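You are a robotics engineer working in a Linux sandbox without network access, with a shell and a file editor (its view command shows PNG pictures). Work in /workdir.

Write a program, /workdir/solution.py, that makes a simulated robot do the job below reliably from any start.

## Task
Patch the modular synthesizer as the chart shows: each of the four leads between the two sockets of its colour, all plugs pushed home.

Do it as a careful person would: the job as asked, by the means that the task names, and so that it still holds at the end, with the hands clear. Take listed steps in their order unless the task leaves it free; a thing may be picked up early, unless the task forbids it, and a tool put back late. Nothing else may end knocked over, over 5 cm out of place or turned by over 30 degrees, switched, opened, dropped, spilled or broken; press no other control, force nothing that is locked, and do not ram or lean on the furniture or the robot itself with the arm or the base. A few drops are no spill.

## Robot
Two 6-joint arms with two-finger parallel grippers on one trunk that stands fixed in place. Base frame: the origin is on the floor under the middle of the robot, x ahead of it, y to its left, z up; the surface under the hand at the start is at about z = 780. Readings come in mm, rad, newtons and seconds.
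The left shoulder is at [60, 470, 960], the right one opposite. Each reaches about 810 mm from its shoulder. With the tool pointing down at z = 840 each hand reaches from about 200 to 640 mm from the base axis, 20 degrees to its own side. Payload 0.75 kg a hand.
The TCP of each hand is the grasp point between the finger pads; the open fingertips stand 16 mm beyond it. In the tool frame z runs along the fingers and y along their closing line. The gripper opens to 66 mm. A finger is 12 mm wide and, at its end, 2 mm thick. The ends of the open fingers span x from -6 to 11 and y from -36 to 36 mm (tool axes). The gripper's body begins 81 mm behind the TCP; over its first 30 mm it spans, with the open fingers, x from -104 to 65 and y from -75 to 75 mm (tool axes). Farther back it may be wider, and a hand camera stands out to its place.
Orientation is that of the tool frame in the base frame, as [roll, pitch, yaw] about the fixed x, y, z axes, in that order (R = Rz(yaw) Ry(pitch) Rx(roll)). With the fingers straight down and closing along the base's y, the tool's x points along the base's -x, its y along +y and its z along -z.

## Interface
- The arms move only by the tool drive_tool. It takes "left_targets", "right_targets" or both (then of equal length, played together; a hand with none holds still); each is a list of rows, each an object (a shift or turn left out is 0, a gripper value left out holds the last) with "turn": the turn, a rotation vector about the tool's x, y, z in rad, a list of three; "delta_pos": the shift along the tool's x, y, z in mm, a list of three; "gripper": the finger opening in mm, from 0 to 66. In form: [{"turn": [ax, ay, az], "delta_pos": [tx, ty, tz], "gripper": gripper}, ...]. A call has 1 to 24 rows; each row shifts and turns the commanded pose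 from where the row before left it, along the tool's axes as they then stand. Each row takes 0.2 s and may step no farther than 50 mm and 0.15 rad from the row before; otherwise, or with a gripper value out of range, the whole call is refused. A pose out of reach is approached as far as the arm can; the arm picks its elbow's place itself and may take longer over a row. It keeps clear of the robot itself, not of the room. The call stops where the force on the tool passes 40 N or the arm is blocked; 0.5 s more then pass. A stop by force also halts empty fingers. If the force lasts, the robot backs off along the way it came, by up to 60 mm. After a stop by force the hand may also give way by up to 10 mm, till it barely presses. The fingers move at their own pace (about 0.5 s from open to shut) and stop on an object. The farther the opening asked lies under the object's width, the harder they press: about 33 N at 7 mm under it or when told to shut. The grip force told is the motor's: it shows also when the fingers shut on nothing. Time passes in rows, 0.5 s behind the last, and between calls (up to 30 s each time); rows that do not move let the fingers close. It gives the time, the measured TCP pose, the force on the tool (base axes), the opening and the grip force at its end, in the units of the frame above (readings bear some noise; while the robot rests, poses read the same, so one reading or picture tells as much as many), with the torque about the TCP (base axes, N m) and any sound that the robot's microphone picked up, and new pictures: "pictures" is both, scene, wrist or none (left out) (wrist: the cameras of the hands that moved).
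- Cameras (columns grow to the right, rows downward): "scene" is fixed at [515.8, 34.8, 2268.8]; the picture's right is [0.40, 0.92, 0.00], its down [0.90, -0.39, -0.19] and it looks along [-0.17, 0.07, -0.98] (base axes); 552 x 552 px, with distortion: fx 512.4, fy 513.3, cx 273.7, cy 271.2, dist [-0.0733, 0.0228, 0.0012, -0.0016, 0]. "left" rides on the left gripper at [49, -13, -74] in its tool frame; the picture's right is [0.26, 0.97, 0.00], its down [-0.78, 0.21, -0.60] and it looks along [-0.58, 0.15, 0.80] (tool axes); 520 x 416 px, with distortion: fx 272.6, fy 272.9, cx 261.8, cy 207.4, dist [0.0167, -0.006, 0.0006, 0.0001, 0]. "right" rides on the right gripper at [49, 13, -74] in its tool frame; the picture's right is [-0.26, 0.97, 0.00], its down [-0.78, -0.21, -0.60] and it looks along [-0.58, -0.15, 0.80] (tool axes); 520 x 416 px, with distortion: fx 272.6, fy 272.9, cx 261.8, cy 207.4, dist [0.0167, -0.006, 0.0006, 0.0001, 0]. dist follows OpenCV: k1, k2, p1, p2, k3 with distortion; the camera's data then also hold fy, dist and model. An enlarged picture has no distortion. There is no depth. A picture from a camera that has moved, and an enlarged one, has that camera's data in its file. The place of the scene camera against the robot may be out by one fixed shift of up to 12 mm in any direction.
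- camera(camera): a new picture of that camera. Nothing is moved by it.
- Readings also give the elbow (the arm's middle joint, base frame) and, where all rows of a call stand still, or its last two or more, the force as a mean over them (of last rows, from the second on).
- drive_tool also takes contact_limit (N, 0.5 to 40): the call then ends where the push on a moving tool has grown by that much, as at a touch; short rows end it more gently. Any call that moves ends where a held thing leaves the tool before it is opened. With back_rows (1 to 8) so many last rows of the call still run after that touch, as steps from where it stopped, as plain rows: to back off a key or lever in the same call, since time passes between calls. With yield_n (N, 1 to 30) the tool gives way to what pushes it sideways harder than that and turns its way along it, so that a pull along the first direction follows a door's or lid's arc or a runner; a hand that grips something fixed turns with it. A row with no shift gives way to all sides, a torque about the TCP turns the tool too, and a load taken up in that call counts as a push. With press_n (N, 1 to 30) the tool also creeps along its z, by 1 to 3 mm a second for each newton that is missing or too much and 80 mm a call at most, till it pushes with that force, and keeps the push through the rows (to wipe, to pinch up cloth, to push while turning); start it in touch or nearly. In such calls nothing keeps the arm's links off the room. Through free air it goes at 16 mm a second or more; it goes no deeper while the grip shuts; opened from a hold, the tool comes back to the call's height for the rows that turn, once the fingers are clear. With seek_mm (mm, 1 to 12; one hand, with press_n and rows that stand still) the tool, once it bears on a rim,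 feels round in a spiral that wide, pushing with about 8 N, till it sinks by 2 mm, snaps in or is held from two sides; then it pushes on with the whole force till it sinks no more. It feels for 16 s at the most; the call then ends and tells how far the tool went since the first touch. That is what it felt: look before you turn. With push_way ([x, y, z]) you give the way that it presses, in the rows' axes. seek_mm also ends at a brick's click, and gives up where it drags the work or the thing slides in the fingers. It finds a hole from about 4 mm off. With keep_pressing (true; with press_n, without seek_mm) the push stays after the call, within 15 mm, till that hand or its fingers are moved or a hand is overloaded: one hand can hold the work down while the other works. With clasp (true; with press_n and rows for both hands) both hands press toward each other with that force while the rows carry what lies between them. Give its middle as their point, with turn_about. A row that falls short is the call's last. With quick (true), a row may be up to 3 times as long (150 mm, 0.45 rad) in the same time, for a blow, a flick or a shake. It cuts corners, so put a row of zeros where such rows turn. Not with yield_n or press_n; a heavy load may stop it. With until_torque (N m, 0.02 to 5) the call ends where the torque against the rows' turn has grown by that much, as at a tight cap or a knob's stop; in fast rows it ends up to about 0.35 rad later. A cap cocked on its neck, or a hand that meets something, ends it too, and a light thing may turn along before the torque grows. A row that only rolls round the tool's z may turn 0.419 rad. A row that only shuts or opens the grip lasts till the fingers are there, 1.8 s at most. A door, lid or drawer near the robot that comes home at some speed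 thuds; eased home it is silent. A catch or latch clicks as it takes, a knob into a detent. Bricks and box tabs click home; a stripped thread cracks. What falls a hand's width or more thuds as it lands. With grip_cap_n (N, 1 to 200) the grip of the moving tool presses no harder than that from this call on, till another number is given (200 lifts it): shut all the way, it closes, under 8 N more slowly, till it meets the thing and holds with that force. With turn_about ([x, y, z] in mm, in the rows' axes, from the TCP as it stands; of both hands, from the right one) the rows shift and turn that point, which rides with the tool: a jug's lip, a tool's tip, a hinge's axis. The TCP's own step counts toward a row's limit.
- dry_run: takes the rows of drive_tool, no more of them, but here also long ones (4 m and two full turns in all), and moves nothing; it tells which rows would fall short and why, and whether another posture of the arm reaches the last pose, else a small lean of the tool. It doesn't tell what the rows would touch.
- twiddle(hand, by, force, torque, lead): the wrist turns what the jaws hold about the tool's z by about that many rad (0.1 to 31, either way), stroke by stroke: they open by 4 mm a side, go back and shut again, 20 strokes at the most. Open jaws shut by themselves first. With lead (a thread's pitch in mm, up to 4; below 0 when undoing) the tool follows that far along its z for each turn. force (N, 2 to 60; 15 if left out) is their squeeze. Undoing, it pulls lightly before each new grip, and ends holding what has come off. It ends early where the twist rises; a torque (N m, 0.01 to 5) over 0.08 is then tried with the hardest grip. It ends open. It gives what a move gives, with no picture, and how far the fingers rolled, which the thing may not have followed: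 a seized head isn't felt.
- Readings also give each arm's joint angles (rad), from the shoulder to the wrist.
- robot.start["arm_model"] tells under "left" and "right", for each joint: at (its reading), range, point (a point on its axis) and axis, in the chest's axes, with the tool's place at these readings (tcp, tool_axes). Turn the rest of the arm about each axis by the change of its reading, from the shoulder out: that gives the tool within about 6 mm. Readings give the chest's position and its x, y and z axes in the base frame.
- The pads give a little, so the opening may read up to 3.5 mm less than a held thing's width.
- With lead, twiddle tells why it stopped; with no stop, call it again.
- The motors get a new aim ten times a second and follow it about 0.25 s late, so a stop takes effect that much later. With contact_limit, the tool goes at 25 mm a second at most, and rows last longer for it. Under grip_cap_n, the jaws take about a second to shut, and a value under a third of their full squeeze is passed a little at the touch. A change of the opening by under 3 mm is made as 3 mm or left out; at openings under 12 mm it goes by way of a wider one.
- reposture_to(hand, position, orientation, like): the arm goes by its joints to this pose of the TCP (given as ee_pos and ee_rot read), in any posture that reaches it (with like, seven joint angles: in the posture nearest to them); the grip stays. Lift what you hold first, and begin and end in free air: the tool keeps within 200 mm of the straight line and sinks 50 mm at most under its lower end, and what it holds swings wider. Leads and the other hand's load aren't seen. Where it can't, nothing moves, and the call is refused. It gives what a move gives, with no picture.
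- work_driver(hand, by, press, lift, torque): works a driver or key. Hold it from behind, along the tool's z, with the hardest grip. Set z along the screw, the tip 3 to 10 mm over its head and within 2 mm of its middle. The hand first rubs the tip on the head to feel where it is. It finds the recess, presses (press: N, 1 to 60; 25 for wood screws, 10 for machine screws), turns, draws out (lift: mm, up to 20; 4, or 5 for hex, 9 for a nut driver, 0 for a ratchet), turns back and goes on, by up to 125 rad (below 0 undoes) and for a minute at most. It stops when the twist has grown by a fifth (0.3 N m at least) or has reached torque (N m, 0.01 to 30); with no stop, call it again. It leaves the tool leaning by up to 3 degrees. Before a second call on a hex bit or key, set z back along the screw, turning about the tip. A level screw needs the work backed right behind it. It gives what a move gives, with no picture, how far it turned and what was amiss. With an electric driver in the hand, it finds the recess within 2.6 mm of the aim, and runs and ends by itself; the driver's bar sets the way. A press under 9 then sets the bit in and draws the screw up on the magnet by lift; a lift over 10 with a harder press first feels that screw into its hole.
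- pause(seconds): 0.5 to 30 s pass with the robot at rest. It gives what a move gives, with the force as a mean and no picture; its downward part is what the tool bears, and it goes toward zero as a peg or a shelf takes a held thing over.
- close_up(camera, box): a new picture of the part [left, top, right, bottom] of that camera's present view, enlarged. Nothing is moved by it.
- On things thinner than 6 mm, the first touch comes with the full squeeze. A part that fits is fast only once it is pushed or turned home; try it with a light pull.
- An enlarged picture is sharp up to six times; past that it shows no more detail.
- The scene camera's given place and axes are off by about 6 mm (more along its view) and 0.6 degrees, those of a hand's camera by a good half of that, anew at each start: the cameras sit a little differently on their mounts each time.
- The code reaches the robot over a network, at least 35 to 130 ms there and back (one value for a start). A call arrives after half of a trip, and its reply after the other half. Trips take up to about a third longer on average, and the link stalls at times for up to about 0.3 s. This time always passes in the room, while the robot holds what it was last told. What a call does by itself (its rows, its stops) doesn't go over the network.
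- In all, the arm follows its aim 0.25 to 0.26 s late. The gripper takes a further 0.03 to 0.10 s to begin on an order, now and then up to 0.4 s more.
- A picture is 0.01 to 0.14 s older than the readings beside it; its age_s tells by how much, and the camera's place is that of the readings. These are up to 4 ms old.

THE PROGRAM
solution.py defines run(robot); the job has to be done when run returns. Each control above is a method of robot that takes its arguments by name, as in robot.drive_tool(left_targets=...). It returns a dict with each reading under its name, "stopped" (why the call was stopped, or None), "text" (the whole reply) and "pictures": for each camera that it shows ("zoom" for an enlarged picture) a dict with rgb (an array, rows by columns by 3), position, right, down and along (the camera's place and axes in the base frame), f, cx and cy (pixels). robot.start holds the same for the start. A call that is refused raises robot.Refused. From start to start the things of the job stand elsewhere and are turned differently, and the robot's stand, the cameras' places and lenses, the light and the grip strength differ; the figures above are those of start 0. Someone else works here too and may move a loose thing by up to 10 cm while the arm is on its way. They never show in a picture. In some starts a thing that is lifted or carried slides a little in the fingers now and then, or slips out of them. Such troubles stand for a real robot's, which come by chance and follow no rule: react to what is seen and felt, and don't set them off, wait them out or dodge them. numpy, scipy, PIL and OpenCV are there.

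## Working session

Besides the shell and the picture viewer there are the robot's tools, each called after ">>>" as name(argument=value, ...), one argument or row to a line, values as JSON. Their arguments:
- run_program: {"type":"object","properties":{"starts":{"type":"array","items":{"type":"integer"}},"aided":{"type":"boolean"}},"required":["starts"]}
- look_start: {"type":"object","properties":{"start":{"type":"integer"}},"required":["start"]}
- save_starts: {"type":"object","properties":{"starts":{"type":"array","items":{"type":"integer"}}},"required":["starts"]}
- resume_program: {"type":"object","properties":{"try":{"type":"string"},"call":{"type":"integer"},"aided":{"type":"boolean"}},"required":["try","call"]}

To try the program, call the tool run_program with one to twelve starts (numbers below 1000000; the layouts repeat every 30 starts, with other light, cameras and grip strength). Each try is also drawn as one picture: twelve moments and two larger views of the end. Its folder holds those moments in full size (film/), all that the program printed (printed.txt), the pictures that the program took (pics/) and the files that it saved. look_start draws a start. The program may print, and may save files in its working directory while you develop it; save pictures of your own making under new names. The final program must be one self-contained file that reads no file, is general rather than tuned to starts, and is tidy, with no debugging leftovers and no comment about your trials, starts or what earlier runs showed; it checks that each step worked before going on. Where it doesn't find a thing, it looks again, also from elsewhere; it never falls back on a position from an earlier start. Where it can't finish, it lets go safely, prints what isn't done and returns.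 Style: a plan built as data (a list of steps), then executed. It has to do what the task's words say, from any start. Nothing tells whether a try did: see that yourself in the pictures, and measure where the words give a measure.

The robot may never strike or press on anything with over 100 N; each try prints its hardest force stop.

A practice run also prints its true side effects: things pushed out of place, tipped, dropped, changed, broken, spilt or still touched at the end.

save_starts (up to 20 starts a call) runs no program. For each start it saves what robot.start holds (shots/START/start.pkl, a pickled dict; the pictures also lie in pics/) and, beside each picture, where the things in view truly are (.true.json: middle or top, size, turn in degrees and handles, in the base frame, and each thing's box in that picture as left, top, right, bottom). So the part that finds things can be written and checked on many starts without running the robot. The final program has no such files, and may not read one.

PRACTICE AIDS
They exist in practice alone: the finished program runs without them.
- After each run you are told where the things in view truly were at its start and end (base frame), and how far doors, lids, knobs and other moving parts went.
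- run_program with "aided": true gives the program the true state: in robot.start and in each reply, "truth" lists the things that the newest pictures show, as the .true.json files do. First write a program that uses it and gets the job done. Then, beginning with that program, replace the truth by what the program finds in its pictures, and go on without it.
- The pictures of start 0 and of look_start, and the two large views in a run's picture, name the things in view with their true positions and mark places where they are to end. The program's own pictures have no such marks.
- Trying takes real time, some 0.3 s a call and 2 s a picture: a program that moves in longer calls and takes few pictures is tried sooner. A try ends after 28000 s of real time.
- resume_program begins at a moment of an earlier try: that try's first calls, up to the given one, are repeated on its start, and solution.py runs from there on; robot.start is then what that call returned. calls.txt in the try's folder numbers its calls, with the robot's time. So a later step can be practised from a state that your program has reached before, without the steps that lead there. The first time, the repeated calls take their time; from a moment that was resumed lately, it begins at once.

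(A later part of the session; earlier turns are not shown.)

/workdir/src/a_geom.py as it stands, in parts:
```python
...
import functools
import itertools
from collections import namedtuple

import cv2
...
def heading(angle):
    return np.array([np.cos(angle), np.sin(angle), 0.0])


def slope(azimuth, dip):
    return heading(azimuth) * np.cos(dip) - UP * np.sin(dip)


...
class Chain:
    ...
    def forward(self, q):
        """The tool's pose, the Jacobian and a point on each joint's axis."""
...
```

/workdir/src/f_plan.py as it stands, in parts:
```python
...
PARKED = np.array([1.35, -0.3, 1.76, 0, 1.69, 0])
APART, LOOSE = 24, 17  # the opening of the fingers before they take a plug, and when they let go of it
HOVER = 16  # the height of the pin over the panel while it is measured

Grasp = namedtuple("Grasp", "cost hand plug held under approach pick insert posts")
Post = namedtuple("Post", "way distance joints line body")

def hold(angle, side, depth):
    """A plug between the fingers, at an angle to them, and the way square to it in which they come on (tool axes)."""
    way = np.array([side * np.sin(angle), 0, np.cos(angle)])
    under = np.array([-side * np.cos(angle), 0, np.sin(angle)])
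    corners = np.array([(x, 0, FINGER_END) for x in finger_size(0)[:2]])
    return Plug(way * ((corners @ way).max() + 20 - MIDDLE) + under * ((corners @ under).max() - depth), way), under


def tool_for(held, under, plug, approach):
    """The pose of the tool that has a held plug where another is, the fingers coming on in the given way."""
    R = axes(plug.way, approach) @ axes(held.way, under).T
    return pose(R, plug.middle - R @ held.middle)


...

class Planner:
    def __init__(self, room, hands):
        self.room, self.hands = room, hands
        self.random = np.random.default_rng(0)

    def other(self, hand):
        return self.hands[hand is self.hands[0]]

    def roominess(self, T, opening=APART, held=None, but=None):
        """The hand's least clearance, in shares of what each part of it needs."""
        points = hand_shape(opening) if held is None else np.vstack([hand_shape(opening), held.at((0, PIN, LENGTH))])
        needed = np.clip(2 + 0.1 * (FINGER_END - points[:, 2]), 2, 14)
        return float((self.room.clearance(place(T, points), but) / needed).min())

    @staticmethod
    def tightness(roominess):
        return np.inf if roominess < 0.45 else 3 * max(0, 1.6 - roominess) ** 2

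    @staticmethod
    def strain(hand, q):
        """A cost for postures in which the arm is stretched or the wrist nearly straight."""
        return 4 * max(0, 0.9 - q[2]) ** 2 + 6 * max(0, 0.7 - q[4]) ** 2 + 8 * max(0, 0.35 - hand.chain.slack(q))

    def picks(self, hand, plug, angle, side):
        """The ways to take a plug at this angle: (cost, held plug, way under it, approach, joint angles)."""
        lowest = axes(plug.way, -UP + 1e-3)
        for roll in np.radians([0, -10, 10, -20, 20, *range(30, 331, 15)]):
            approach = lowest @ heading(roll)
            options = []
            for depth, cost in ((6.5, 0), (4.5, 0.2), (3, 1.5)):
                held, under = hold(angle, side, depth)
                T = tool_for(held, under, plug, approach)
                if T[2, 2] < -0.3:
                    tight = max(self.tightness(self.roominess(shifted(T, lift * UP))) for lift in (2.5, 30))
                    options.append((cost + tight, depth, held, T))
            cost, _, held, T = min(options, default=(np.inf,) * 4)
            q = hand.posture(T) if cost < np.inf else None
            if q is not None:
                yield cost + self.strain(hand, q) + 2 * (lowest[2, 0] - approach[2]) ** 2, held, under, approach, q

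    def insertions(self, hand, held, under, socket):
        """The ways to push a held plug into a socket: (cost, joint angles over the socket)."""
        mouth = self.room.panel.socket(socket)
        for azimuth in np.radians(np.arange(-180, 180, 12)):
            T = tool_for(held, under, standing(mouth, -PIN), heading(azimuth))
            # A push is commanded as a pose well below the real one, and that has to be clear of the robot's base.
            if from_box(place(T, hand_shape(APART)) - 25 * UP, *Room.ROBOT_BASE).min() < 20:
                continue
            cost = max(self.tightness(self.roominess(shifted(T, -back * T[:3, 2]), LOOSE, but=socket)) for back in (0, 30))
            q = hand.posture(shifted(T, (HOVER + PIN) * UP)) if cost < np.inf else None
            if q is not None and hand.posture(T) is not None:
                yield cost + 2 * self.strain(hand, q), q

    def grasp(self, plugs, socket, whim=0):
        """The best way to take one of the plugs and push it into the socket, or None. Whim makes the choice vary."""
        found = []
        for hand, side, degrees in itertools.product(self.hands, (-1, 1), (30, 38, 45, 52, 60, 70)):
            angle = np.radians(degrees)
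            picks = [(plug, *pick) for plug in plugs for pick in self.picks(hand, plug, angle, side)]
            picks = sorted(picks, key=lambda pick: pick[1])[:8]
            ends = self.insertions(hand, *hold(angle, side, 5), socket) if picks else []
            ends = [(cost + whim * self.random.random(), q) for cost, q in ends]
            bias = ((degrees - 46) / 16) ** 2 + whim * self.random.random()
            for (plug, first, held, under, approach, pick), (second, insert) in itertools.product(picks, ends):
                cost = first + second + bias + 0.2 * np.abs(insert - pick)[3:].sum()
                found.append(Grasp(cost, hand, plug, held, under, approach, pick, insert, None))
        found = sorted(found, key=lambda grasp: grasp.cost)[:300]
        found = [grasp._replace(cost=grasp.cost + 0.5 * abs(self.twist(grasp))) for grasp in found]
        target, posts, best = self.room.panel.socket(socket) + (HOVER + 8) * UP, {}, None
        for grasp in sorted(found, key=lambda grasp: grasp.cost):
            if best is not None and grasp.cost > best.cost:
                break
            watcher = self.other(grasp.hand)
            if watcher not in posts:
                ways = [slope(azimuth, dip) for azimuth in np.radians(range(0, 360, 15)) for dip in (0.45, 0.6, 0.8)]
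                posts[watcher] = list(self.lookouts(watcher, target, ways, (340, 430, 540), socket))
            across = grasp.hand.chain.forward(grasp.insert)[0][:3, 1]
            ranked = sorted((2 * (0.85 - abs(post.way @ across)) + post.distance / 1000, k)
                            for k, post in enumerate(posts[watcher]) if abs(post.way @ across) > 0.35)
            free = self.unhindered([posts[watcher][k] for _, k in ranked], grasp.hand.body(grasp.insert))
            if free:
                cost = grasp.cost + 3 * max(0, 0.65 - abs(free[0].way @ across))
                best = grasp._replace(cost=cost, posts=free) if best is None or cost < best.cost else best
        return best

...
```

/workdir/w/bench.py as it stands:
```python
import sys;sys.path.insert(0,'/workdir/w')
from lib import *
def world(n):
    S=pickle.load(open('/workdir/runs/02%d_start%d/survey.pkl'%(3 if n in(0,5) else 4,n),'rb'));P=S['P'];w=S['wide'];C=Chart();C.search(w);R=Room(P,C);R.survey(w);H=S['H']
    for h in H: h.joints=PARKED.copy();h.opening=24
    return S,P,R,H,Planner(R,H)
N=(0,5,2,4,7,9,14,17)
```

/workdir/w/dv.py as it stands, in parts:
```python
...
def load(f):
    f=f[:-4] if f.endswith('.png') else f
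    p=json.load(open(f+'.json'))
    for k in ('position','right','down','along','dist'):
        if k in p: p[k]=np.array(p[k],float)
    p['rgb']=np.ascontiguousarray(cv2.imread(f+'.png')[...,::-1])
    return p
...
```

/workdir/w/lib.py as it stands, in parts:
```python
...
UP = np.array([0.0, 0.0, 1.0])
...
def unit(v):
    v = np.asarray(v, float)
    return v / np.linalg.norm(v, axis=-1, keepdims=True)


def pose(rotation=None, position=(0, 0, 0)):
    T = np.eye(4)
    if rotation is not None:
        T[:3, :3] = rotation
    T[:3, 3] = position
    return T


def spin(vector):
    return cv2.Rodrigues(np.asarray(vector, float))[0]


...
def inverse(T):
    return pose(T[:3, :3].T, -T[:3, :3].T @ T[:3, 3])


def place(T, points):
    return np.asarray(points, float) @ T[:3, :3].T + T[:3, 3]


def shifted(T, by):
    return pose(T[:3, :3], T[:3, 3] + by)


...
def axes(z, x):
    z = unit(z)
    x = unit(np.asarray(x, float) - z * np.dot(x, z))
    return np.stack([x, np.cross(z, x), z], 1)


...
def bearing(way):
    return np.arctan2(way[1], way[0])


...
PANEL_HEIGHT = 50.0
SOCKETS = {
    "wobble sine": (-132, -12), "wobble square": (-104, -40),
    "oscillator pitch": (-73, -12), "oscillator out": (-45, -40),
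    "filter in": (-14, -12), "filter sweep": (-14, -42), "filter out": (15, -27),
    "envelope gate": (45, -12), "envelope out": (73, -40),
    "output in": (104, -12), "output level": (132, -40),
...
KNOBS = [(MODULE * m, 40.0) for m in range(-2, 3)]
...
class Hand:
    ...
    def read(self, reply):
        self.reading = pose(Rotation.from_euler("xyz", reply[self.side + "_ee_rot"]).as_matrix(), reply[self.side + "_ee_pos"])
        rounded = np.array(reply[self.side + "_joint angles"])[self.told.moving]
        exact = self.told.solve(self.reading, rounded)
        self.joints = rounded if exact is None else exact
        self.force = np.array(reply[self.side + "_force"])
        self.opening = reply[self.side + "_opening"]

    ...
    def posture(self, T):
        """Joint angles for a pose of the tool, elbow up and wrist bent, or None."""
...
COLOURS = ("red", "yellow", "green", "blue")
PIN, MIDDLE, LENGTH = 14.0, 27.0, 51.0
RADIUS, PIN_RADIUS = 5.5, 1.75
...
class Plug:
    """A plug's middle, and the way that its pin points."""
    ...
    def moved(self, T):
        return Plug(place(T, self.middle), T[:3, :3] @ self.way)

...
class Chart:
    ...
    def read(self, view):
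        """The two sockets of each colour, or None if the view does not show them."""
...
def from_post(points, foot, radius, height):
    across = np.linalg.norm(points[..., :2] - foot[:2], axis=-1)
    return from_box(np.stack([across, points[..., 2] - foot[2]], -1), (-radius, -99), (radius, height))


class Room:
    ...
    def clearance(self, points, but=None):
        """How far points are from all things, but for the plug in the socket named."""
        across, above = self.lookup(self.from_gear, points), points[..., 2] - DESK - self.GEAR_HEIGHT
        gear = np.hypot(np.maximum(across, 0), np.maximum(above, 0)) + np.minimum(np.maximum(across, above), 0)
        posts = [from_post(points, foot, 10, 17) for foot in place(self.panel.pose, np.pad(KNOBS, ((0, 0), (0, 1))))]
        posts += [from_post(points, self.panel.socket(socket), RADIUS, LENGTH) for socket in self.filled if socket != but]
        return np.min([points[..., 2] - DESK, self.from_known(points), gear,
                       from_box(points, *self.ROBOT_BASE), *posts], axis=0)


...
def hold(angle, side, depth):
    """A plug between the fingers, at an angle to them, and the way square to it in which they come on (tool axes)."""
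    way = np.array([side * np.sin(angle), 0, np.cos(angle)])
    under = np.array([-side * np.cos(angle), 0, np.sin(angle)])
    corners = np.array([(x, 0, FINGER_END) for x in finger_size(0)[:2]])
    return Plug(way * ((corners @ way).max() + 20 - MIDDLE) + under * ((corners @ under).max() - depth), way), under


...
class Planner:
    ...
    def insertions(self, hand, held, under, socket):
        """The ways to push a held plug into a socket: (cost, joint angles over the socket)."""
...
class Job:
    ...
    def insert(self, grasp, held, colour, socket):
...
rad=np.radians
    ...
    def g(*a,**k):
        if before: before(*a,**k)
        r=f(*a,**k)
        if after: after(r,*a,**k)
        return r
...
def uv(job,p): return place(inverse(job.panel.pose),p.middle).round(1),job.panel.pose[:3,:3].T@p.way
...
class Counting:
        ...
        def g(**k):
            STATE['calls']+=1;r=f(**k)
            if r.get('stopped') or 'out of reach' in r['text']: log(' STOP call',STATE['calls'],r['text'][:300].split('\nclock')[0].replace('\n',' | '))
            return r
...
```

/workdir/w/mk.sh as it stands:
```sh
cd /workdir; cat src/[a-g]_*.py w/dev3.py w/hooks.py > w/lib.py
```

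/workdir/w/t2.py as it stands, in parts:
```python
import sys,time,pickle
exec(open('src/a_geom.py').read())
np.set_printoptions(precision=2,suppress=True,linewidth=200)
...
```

```bash
cd /workdir; python - <<'E'
import json
t=json.load(open('shots/9/pics/000_scene.true.json'))
print(json.dumps(t)[:2500])
E
```

```text
{"time_s": 0.0, "things": [{"name": "red patch lead", "centre": [358.0, 276.0, 784.0], "corners": [[395.0, 321.0, 784.0], [364.0, 337.0, 782.0], [312.0, 213.0, 785.0], [354.0, 202.0, 785.0]], "top_z": 786.0, "box": [298, 300, 346, 327]}, {"name": "red patch plug", "centre": [304.0, 191.0, 785.0], "size": [10.0, 10.0, 51.0], "yaw": 156.0, "tilt": 90, "foot_top_z": [780.0, 790.0], "box": [283, 296, 300, 302]}, {"name": "red patch plug", "centre": [346.0, 179.0, 785.0], "size": [10.0, 10.0, 51.0], "yaw": 162.0, "tilt": 90, "foot_top_z": [780.0, 791.0], "box": [281, 311, 298, 316]}, {"name": "green patch lead", "centre": [419.0, 281.0, 784.0], "corners": [[446.0, 206.0, 785.0], [436.0, 338.0, 786.0], [401.0, 339.0, 789.0], [401.0, 212.0, 785.0]], "top_z": 789.0, "box": [303, 323, 351, 348]}, {"name": "green patch plug", "centre": [404.0, 188.0, 785.0], "size": [10.0, 10.0, 51.0], "yaw": 10.0, "tilt": 90, "foot_top_z": [780.0, 790.0], "box": [286, 330, 304, 336]}, {"name": "green patch plug", "centre": [448.0, 183.0, 785.0], "size": [10.0, 10.0, 51.0], "yaw": 8.0, "tilt": 90, "foot_top_z": [780.0, 790.0], "box": [286, 346, 303, 351]}, {"name": "yellow patch lead", "centre": [333.0, -371.0, 783.0], "corners": [[359.0, -426.0, 782.0], [345.0, -295.0, 785.0], [301.0, -301.0, 785.0], [329.0, -430.0, 782.0]], "top_z": 785.0, "box": [74, 320, 122, 343]}, {"name": "yellow patch plug", "centre": [298.0, -278.0, 785.0], "size": [10.0, 10.0, 51.0], "yaw": -164.0, "tilt":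 90, "foot_top_z": [780.0, 790.0], "box": [128, 312, 137, 316]}, {"name": "yellow patch plug", "centre": [342.0, -272.0, 785.0], "size": [10.0, 10.0, 51.0], "yaw": -161.0, "tilt": 90, "foot_top_z": [780.0, 790.0], "box": [122, 326, 139, 332]}, {"name": "blue patch lead", "centre": [419.0, -371.0, 783.0], "corners": [[440.0, -430.0, 782.0], [434.0, -296.0, 785.0], [390.0, -301.0, 785.0], [408.0, -431.0, 782.0]], "top_z": 785.0, "box": [73, 347, 123, 372]}, {"name": "blue patch plug", "centre": [387.0, -278.0, 785.0], "size": [10.0, 10.0, 51.0], "yaw": -164.0, "tilt": 90, "foot_top_z": [780.0, 790.0], "box": [120, 343, 139, 349]}, {"name": "blue patch plug", "centre": [431.0, -273.0, 785.0], "size": [10.0, 10.0, 51.0], "yaw": -155.0, "tilt": 90, "foot_top_z": [780.0, 790.0], "box": [122, 358, 140, 364]}, {"name": "wobble knob", "centre": [371.0, 86.0, 838.0], "handles": [[371.0, 86.0, 839.0]], "moves": "turns", "axis": [0.0, 0.0, -1.0], "pivot": [371.0, 86.0, 830.0], "now": -0.0, "shut_open": [-135.0, 135.0
```

```bash
cd /workdir; cat runs/028_start9/printed.txt | cut -c1-400 | head -20; ls runs/028_start9/film runs/028_start9/pics | head -60; sed -n 1,3p runs/028_start9/calls.txt; sed -n 30,60p runs/028_start9/calls.txt | cut -c1-150
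```

```text
5 filled
runs/028_start9/film:
00_0s.png
01_32s.png
02_60s.png
03_102s.png
04_133s.png
05_181s.png
06_231s.png
07_299s.png
08_367s.png
09_491s.png
10_564s.png
11_637s.png

runs/028_start9/pics:
000_left.json
000_left.png
000_right.json
000_right.png
000_scene.json
000_scene.png
004_scene.json
004_scene.png
005_zoom.json
005_zoom.png
006_zoom.json
006_zoom.png
007_scene.json
007_scene.png
008_zoom.json
008_zoom.png
011_left.json
011_left.png
015_left.json
015_left.png
020_left.json
020_left.png
023_left.json
023_left.png
028_right.json
028_right.png
032_right.json
032_right.png
036_right.json
036_right.png
040_right.json
040_right.png
043_scene.json
043_scene.png
044_zoom.json
044_zoom.png
045_zoom.json
045_zoom.png
047_zoom.json
047_zoom.png
050_zoom.json
050_zoom.png
055_zoom.json
055_zoom.png
059_zoom.json
1 4.6 s drive_tool
2 8.6 s drive_tool
3 8.8 s camera
30 78.5 s camera
31 83.4 s drive_tool
32 83.5 s camera
33 83.7 s close_up
34 84.5 s close_up
35 87.7 s drive_tool
36 87.8 s close_up
37 92.9 s drive_tool
38 93.1 s close_up
39 101.7 s drive_tool
40 105.3 s drive_tool
41 106.5 s drive_tool
42 106.7 s close_up
43 107.9 s drive_tool
44 108.8 s drive_tool
45 108.9 s close_up
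46 110.8 s drive_tool
47 112.4 s drive_tool
48 118.0 s drive_tool
49 120.2 s drive_tool
50 121.5 s drive_tool
51 122.9 s drive_tool
52 124.8 s drive_tool
53 129.9 s drive_tool
54 130.0 s close_up
55 130.1 s close_up
56 130.8 s close_up
57 130.9 s close_up
58 132.7 s drive_tool
59 132.8 s close_up
60 132.9 s close_up
```

```bash
cd /workdir; python w/mont.py w/t.png 4 0.8 runs/028_start9/pics/000_scene.png runs/028_start9/pics/004_scene.png runs/028_start9/pics/043_scene.png runs/028_start9/after_filter_in.png; cat w/mont.py
```

```text
import cv2,numpy as np,sys
# usage: mont.py out cols scale files...
out,cols,sc=sys.argv[1],int(sys.argv[2]),float(sys.argv[3])
fs=sys.argv[4:]
ims=[]
for f in fs:
    i=cv2.imread(f)
    i=cv2.resize(i,None,fx=sc,fy=sc,interpolation=cv2.INTER_AREA if sc<1 else cv2.INTER_CUBIC)
    cv2.putText(i,f.split('/')[-1][:-4],(3,14),0,0.45,(0,255,255),1)
    ims.append(i)
H=max(i.shape[0] for i in ims);W=max(i.shape[1] for i in ims)
ims=[cv2.copyMakeBorder(i,0,H-i.shape[0],0,W-i.shape[1],0) for i in ims]
while len(ims)%cols: ims.append(ims[0]*0)
cv2.imwrite(out,np.vstack([np.hstack(ims[k:k+cols]) for k in range(0,len(ims),cols)]))
```

View /workdir/w/t.png

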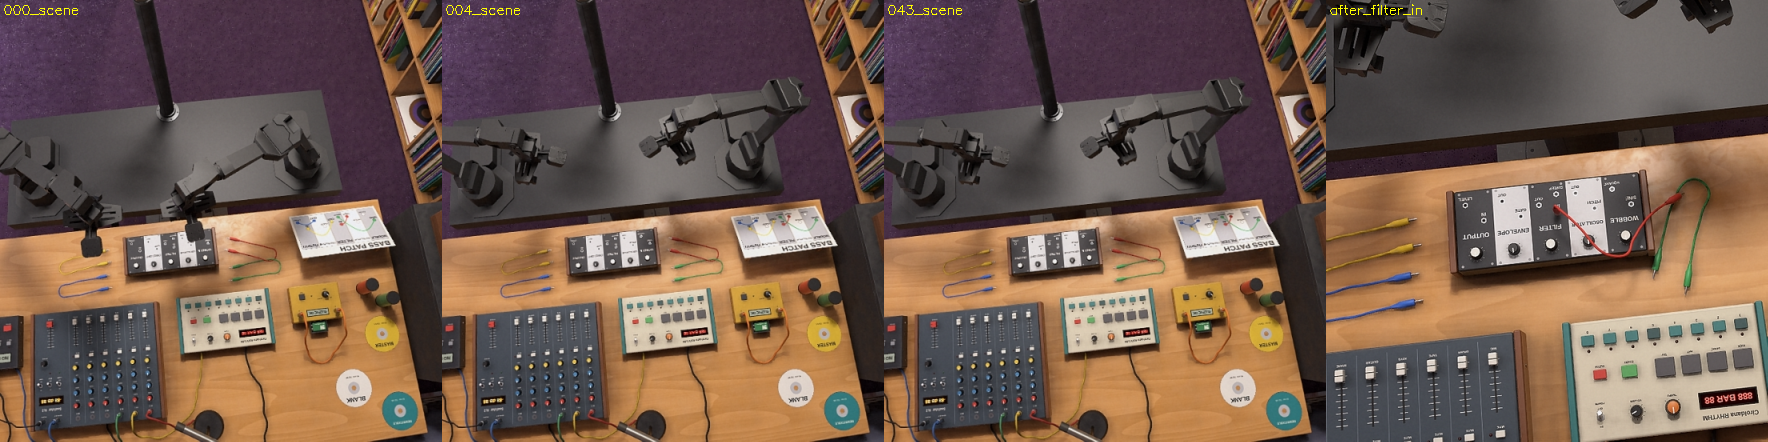

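```bash
cd /tmp; cat > /workdir/w/t11.py <<'E'
import sys;sys.path.insert(0,'/workdir/w')
from lib import *
import json
for s in range(20):
    t=json.load(open(f'/workdir/shots/{s}/pics/000_scene.true.json'))['things']
    k={x['name']:np.array(x['centre'],float) for x in t if 'knob' in x['name']}
    names=['wobble knob','oscillator knob','filter knob','envelope knob','output knob']
    have=[(i,k[n]) for i,n in enumerate(names) if n in k]
    ux=unit((have[-1][1]-have[0][1])*[1,1,0]);T=pose(axes(UP,ux),have[0][1]*[1,1,0]+[0,0,830]);T=T@pose(position=(-KNOBS[have[0][0]][0],-40,0))
    o='%2d (%d,%d) %d'%(s,T[0,3],T[1,3],np.degrees(bearing(ux))+90)
    for c in COLOURS:
        L=[x for x in t if x['name']==c+' patch lead'];ps=[x for x in t if x['name']==c+' patch plug']
        o+=' | %s %s'%(c[0],int(L[0]['top_z']-780) if L else '-')
        for p in ps: u=place(inverse(T),p['centre']);o+=' (%d,%d)'%(u[0],u[1])
    print(o)
E
python /workdir/w/t11.py
```

```text
 0 (366,28) 2 | r 5 (-240,-64) (-259,-24) | y 5 (254,-128) (267,-85) | g 5 (-227,31) (-225,75) | b 5 (236,14) (233,59)
 1 (405,78) -2 | r 5 (-261,-82) (-251,-39) | y 5 (265,-99) (253,-57) | g 5 (-260,42) (-244,83) | b 5 (233,42) (217,84)
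 2 (433,-128) 6 | r 5 (-227,-47) (-225,-3) | y 5 (249,-149) (242,-106) | g 5 (-227,36) (-224,80) | b 5 (258,-43) (238,-3)
 3 (491,-138) -4 | r 5 (-245,-86) (-258,-44) | y 5 (240,-61) (262,-23) | g 5 (-274,-10) (-276,33) | b 5 (242,36) (223,76)
 4 (364,65) -4 | r 5 (-210,-107) (-229,-67) | y 5 (266,-38) (262,4) | g 5 (-255,15) (-257,59) | b 5 (232,65) (232,109)Traceback (most recent call last):
  File "/workdir/w/t11.py", line 9, in <module>
    ux=unit((have[-1][1]-have[0][1])*[1,1,0]);T=pose(axes(UP,ux),have[0][1]*[1,1,0]+[0,0,830]);T=T@pose(position=(-KNOBS[have[0][0]][0],-40,0))
             ~~~~^^^^
IndexError: list index out of range
```

```bash
cd /tmp; sed -i 's/^    ux=unit/    if len(have)<2: continue\n    ux=unit/' /workdir/w/t11.py; python /workdir/w/t11.py | tail -15
```

```text
 4 (364,65) -4 | r 5 (-210,-107) (-229,-67) | y 5 (266,-38) (262,4) | g 5 (-255,15) (-257,59) | b 5 (232,65) (232,109)
 6 (488,-72) 1 | r 6 (-226,-88) (-219,-46) | y 5 (233,-88) (217,-47) | g 5 (-228,10) (-239,52) | b 5 (252,6) (241,48)
 7 (356,-126) 3 | r 5 (-244,-92) (-247,-49) | y 5 (238,-100) (230,-56) | g 5 (-216,23) (-207,67) | b 5 (212,-4) (214,39)
 8 (530,-84) -3 | r 5 (-230,-98) (-228,-54) | y 5 (250,-81) (266,-40) | g 5 (-232,11) (-210,49) | b 5 (256,10) (241,51)
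 9 (332,-32) 0 | r 6 (-223,-26) (-211,15) | y 5 (245,-36) (239,7) | g 9 (-219,73) (-214,117) | b 5 (246,52) (241,96)
10 (420,-126) -1 | r 5 (-255,-38) (-272,2) | y 5 (242,-68) (246,-25) | g 5 (-259,60) (-245,101) | b 5 (207,80) (217,122)
11 (453,-25) -9 | r 5 (-245,-118) (-230,-77) | y 5 (255,-63) (226,-30) | g 5 (-260,-8) (-249,33) | b 6 (274,33) (263,78)
12 (387,21) -3 | r 5 (-239,-71) (-228,-29) | y 5 (275,-27) (262,14) | g 5 (-219,71) (-232,112) | b 5 (202,88) (216,129)
13 (498,-134) 0 | r 5 (-215,-51) (-209,-8) | y 5 (224,-64) (213,-21) | g 5 (-245,62) (-239,106) | b 5 (251,28) (241,71)
14 (383,8) -2 | r 5 (-246,-135) (-253,-91) | y 5 (141,-143) (144,-99) | g 5 (-231,4) (-215,45) | b 5 (216,2) (225,46)
15 (505,-76) 0 | r 5 (-238,-84) (-254,-43) | y 5 (221,-98) (210,-55) | g 5 (-251,35) (-230,74) | b 5 (246,69) (252,112)
16 (377,-134) -9 | r 5 (-226,-71) (-230,-27) | y 5 (247,-5) (237,37) | g 5 (-233,6) (-232,50) | b 5 (225,86) (201,124)
17 (515,-22) 2 | r 5 (-247,-84) (-236,-40) | y 5 (231,-92) (219,-49) | g 5 (-248,9) (-251,52) | b 5 (250,38) (227,75)
18 (419,-24) -6 | r 8 (-260,-66) (-245,-31) | y 5 (280,13) (270,56) | g 6 (-246,23) (-263,67) | b 5 (206,95) (199,138)
19 (494,-38) -3 | r 7 (-239,-130) (-223,-88) | y 5 (145,-139) (141,-95) | g 7 (-215,-19) (-258,9) | b 5 (244,33) (234,76)
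```

```bash
cd /workdir; cp -r src w/src_028; python - <<'E'
import re
p='src/e_room.py';s=open(p).read()
s=s.replace("""        posts += [from_post(points, self.panel.socket(socket), RADIUS, LENGTH) for socket in self.filled if socket != but]
""","""        posts += [from_post(points, self.panel.socket(socket), radius, height)
                  for socket in self.filled if socket != but for radius, height in ((RADIUS, 26), (2.5, 42))]
""")
open(p,'w').write(s)
E
sh w/mk.sh; cat > w/t10.py <<'E'
from bench import *
import lib
lib.LOOSE=15
S,P,R,H,PL=world(2);R.from_gear[:]=300;R.chart.pose=shifted(R.chart.pose,[0,900,0])
cases={'sw|in,oo':('filter sweep',['filter in','oscillator out']),'in|sw':('filter in',['filter sweep','wobble sine']),'out|all':('filter out',['filter in','filter sweep','wobble sine','oscillator out'])}
for x in (335,400,470,535):
  for y in (-140,-70,0,75):
    P.pose=pose(spin(UP*-np.pi/2),(x,y,830));s='%d %4d'%(x,y)
    for name,(sock,f) in cases.items():
        R.filled={k:'x' for k in f};h=H[sock=='filter out']
        s+=' | '+name
        for side,d in ((-1,45),(1,30),(1,40),(1,52),(1,60)):
            ins=list(PL.insertions(h,*hold(rad(d),side,5),sock))
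            s+=' %4.1f'%min([c for c,q in ins]+[99])
    print(s)
E
cd /tmp; time python /workdir/w/t10.py
```

```text
335 -140 | sw|in,oo 99.0  0.0  0.0 99.0 99.0 | in|sw  1.6  0.0  1.0  2.7 99.0 | out|all  0.0  0.0  0.0  0.0  1.9
335  -70 | sw|in,oo 99.0  0.0  0.0 99.0 99.0 | in|sw  1.3  0.0  0.0  1.8  3.5 | out|all  0.0  0.0  0.0  0.0  1.9
335    0 | sw|in,oo 99.0  0.0  0.0  3.4 99.0 | in|sw  0.0  0.0  0.0  0.0  3.5 | out|all  0.0  0.0  0.0  0.1  1.9
335   75 | sw|in,oo  1.7  0.0  0.0  0.0 99.0 | in|sw  0.0  0.0  0.0  0.0  3.1 | out|all  1.6  0.0  0.0  0.2  1.4
400 -140 | sw|in,oo  1.2  2.8  0.0  0.0  0.0 | in|sw  1.9  0.2  0.9  4.9 99.0 | out|all  0.0  0.0  0.0  0.0  0.0
400  -70 | sw|in,oo  1.8  0.0  0.0  0.0  0.0 | in|sw  1.6  0.0  0.0  2.1  3.5 | out|all  0.0  0.0  0.0  0.0  0.0
400    0 | sw|in,oo  0.8  0.0  0.0  0.0  0.0 | in|sw  1.1  0.0  0.0  1.8  3.5 | out|all  0.0  0.0  0.0  0.0  0.0
400   75 | sw|in,oo  0.0  0.0  0.0  0.0  0.0 | in|sw  0.0  0.0  0.0  0.0  3.5 | out|all  0.0  0.0  0.0  0.0  0.0
470 -140 | sw|in,oo  1.2 99.0  1.4  0.8  0.6 | in|sw  2.2 99.0  1.3  4.9  5.9 | out|all  0.0  0.0  0.0  0.0  0.0
470  -70 | sw|in,oo  0.0  0.0  0.0  0.0  0.0 | in|sw  1.9  0.0  1.2  4.8  4.7 | out|all  0.0  0.0  0.0  0.0  0.0
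470    0 | sw|in,oo  0.0  0.0  0.0  0.0  0.0 | in|sw  1.6  0.0  0.3  2.9  3.5 | out|all  0.0  0.0  0.0  0.0  0.0
470   75 | sw|in,oo  0.0  0.0  0.0  0.0  0.0 | in|sw  1.6  0.0  0.0  2.1  3.5 | out|all  0.0  0.0  0.0  0.0  0.0
535 -140 | sw|in,oo  3.5 99.0 99.0  3.1  2.6 | in|sw 99.0 99.0 99.0  4.2  6.9 | out|all  0.1  0.0  0.0  0.0  0.0
535  -70 | sw|in,oo  0.1  3.1  0.0  0.0  0.0 | in|sw  1.7 99.0  0.5  4.2  4.6 | out|all  0.0  0.0  0.0  0.0  0.0
535    0 | sw|in,oo  0.0  0.0  0.0  0.0  0.0 | in|sw  1.9  0.0  1.0  3.7  3.5 | out|all  0.0  0.0  0.0  0.0  0.0
535   75 | sw|in,oo  0.0  0.0  0.0  0.0  0.0 | in|sw  1.6  0.0  1.3  2.7  2.9 | out|all  0.4 99.0  0.1  0.2  0.4
real	0m16.712s
user	0m16.556s
sys	0m0.352s
```

```bash
cd /workdir; python - <<'E'
p='src/f_plan.py';s=open(p).read()
s=s.replace('APART, LOOSE = 24, 17','APART, LOOSE = 24, 16')
s=s.replace('''Grasp = namedtuple("Grasp", "cost hand plug held under approach pick insert posts")''',
'''# Grasps as (side, angle): the usual ones for a plug that lies flat, and for one whose cord holds its tail up.
FLAT, RAISED = ((1, 52), (-1, 45)), ((1, 45), (1, 38))

Grasp = namedtuple("Grasp", "cost hand plug held under approach pick end posts")''')
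s=s.replace('''def hold(angle, side, depth):
    """A plug between the fingers, at an angle to them, and the way square to it in which they come on (tool axes)."""
''','''def hold(side, degrees, depth=5):
    """A plug between the fingers, at an angle to them, and the way square to it in which they come on (tool axes).

    With side 1 its pin points to the side of the hand's camera, which then has a good view of it."""
    angle = np.radians(degrees)
''')
s=s.replace('def picks(self, hand, plug, angle, side):','def picks(self, hand, plug, side, degrees):')
s=s.replace('hold(angle, side, depth)','hold(side, degrees, depth)')
s=s.replace('def insertions(self, hand, held, under, socket):\n        """The ways to push a held plug into a socket: (cost, joint angles over the socket)."""\n        mouth = self.room.panel.socket(socket)',
 'def insertions(self, hand, socket, side, degrees):\n        """The ways to push a held plug into a socket: (cost, joint angles over the socket)."""\n        mouth, (held, under) = self.room.panel.socket(socket), hold(side, degrees)')
a=s.index('    def grasp(self');b=s.index('        found = sorted(found, key=lambda grasp: grasp.cost)[:300]')
s=s[:a]+'''    def order(self, pairs):
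        """The sockets still to be filled, lead by lead, in the order that leaves the hands most room."""
        filled = self.room.filled

        @functools.lru_cache(None)
        def hardness(socket, neighbours, grasps):
            self.room.filled = dict.fromkeys(neighbours)
            hand = self.hands[SOCKETS[socket][0] > 0]
            return min([8] + [cost for grasp in grasps for cost, _ in self.insertions(hand, socket, *grasp)])

        def cost(leads):
            total, done = 0, list(filled)
            for colour, sockets in leads:
                # The first plug drags the second into the open if it goes to the socket that is farther in.
                total += 2.5 * (abs(SOCKETS[sockets[0]][0]) > abs(SOCKETS[sockets[-1]][0]))
                for socket in sockets:
                    near = frozenset(other for other in done if math.dist(SOCKETS[other], SOCKETS[socket]) < 70)
                    total += hardness(socket, near, RAISED if socket == sockets[-1] else FLAT)
                    done.append(socket)
            # The leads that lie in front go first if they can, so that the others are not dragged across them.
            return total + 0.6 * sum(COLOURS.index(a[0]) > COLOURS.index(b[0]) for a, b in itertools.combinations(leads, 2))

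        left = [[(colour, sockets) for sockets in itertools.permutations(s for s in pairs[colour] if s not in filled) if sockets]
                for colour in pairs]
        best = min((leads for choice in itertools.product(*filter(None, left)) for leads in itertools.permutations(choice)), key=cost)
        self.room.filled = filled
        return [(colour, socket) for colour, sockets in best for socket in sockets]

    def grasp(self, plugs, socket, whim=0):
        """The best way to take one of the plugs and push it into the socket, or None. Whim makes the choice vary."""
        # The plug that is left behind lands best if it is the one in front.
        rear = max(plugs, key=lambda plug: place(inverse(self.room.panel.pose), plug.middle)[1])
        found = []
        for hand, side, degrees in itertools.product(self.hands, (-1, 1), (30, 38, 45, 52, 60, 70)):
            picks = [(plug, *pick) for plug in plugs for pick in sorted(self.picks(hand, plug, side, degrees), key=cost_of)[:5]]
            ends = self.insertions(hand, socket, side, degrees) if picks else []
            ends = [(cost + whim * self.random.random(), q) for cost, q in ends]
            bias = ((degrees - 46) / 16) ** 2 + whim * self.random.random()
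            for (plug, first, held, under, approach, pick), (second, end) in itertools.product(picks, ends):
                cost = first + second + bias + 0.2 * np.abs(end - pick)[3:].sum() + 2.5 * (plug is not rear)
                cost += (side < 0) * (0.3 + 2 * abs(plug.way[2]))
                found.append(Grasp(cost, hand, plug, held, under, approach, pick, end, None))
'''+s[b:]
s=s.replace('key=lambda grasp: grasp.cost','key=cost_of').replace('grasp.insert','grasp.end')
s=s.replace('''class Planner:
''','''def cost_of(option):
    return option[0]


class Planner:
''')
s=s.replace('''    @staticmethod
    def twist(grasp):''','''    def resting_places(self, near, socket, anchor):
        """Loose plugs, laid in the open near a point, from where they are easy to bring to the socket: (cost, plug).

        The cord runs to the anchor if its other plug is in, else away from the case."""
        panel, found = self.room.panel.pose, []
        ends = {(hand, grasp): min((cost for cost, _ in self.insertions(hand, socket, *grasp)), default=np.inf)
                for hand in self.hands for grasp in (FLAT if anchor is None else RAISED + FLAT)}
        for u, v in itertools.product((-245, -215, 215, 245), (-75, -35, 5, 45)):
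            spot = place(panel, (u, v, RADIUS - PANEL_HEIGHT))
            if np.linalg.norm(spot - near) > 350 or anchor is not None and np.linalg.norm(spot - anchor) > 255:
                continue
            ahead = bearing(-u * panel[:3, 0] if anchor is None else spot - anchor)
            for turn in (-0.5, 0, 0.5):
                dip = 0 if anchor is None else 0.5
                plug = Plug(spot + UP * (MIDDLE - 6) * np.sin(dip), slope(ahead + turn, dip))
                costs = [pick[0] + end for (hand, grasp), end in ends.items() if end < np.inf for pick in self.picks(hand, plug, *grasp)]
                if costs:
                    found.append((min(costs) + abs(turn) + abs(v + 20) / 60, plug))
        return found

    def shift(self, plugs, socket, anchor, whim=0):
        """The best way to take one of the plugs, at any angle, and lay it where it is better to be had; or None."""
        places = sorted(((cost + whim * self.random.random(), plug) for cost, plug in self.resting_places(plugs[0].middle, socket, anchor)), key=cost_of)[:8]
        found = []
        for hand, plug, side, degrees in itertools.product(self.hands, plugs, (-1, 1), (45, 60, 75, 90)):
            bias = ((degrees - 80) / 35) ** 2 + whim * self.random.random()
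            for first, held, under, approach, pick in sorted(self.picks(hand, plug, side, degrees), key=cost_of)[:2]:
                for (then, laid), roll in itertools.product(places, (0, -0.4, 0.4)):
                    T = shifted(tool_for(held, under, laid, axes(laid.way, -UP) @ heading(roll)), 2.5 * UP)
                    second = self.tightness(self.roominess(T))
                    end = hand.posture(T) if second < np.inf else None
                    if end is not None:
                        cost = first + second + then + bias + abs(roll) + self.strain(hand, end) + 0.4 * np.abs(end - pick)[3:].sum()
                        found.append(Grasp(cost, hand, plug, held, under, approach, pick, end, None))
        return min(found, key=cost_of, default=None)

    @staticmethod
    def twist(grasp):''')
open(p,'w').write(s)
p='src/a_geom.py';s=open(p).read()
s=s.replace('import itertools\n','import itertools\nimport math\n')
open(p,'w').write(s)
E
sh w/mk.sh; cat > w/t12.py <<'E'
from bench import *
pairs={'red':['oscillator out','filter in'],'yellow':['filter out','output in'],'green':['wobble sine','filter sweep'],'blue':['envelope out','output level']}
for n in N:
    S,P,R,H,PL=world(n);t=time.time();o=PL.order(pairs);print(n,P.pose[:2,3].astype(int),'%.1fs'%(time.time()-t),[s for c,s in o])
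import glob
for f in sorted(glob.glob('/workdir/runs/028_start9/nograsp*')):
    job,plugs,socket=pickle.load(open(f,'rb'));PL=job.planner
    anchor=job.panel.socket('envelope out') if 'level' in socket else None
    t=time.time();g=PL.shift(plugs,socket,anchor)
    print(socket,'%.1fs'%(time.time()-t),g and (g.cost,g.hand.side,g.held.way,uv(job,g.held.moved(g.hand.chain.forward(g.end)[0])),g.pick,g.end))
E
cd /tmp; python /workdir/w/t12.py
```

```text
0 [362  33] 8.0s ['filter in', 'oscillator out', 'filter out', 'output in', 'filter sweep', 'wobble sine', 'envelope out', 'output level']
5 [524 -80] 6.3s ['filter in', 'oscillator out', 'filter out', 'output in', 'filter sweep', 'wobble sine', 'envelope out', 'output level']
2 [ 432 -134] 8.4s ['filter in', 'oscillator out', 'filter out', 'output in', 'filter sweep', 'wobble sine', 'envelope out', 'output level']
4 [366  55] 8.5s ['filter in', 'oscillator out', 'filter out', 'output in', 'filter sweep', 'wobble sine', 'envelope out', 'output level']
7 [ 364 -120] 8.5s ['filter in', 'oscillator out', 'filter out', 'output in', 'filter sweep', 'wobble sine', 'envelope out', 'output level']
9 [343 -40] 9.1s ['filter out', 'output in', 'filter sweep', 'wobble sine', 'filter in', 'oscillator out', 'envelope out', 'output level']
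14 [380  22] 8.8s ['filter in', 'oscillator out', 'filter out', 'output in', 'filter sweep', 'wobble sine', 'envelope out', 'output level']
17 [530 -29] 6.2s ['filter out', 'output in', 'filter sweep', 'wobble sine', 'filter in', 'oscillator out', 'envelope out', 'output level']
filter sweep 5.4s (np.float64(7.089621154542169), 'left', array([-1.,  0.,  0.]), (array([-215.,  -35.,  -42.]), array([1., 0., 0.])), array([0.64, 0.69, 1.44, 0.01, 1.06, 0.21]), array([ 0.88,  0.39,  1.99,  0.01,  0.79, -0.83]))
wobble sine 6.1s (np.float64(5.031763545285087), 'left', array([-1.,  0.,  0.]), (array([-215.,  -35.,  -42.]), array([1., 0., 0.])), array([0.64, 0.69, 1.43, 0.02, 1.07, 0.21]), array([ 0.88,  0.38,  1.99,  0.01,  0.79, -0.84]))
output level 14.8s None
```

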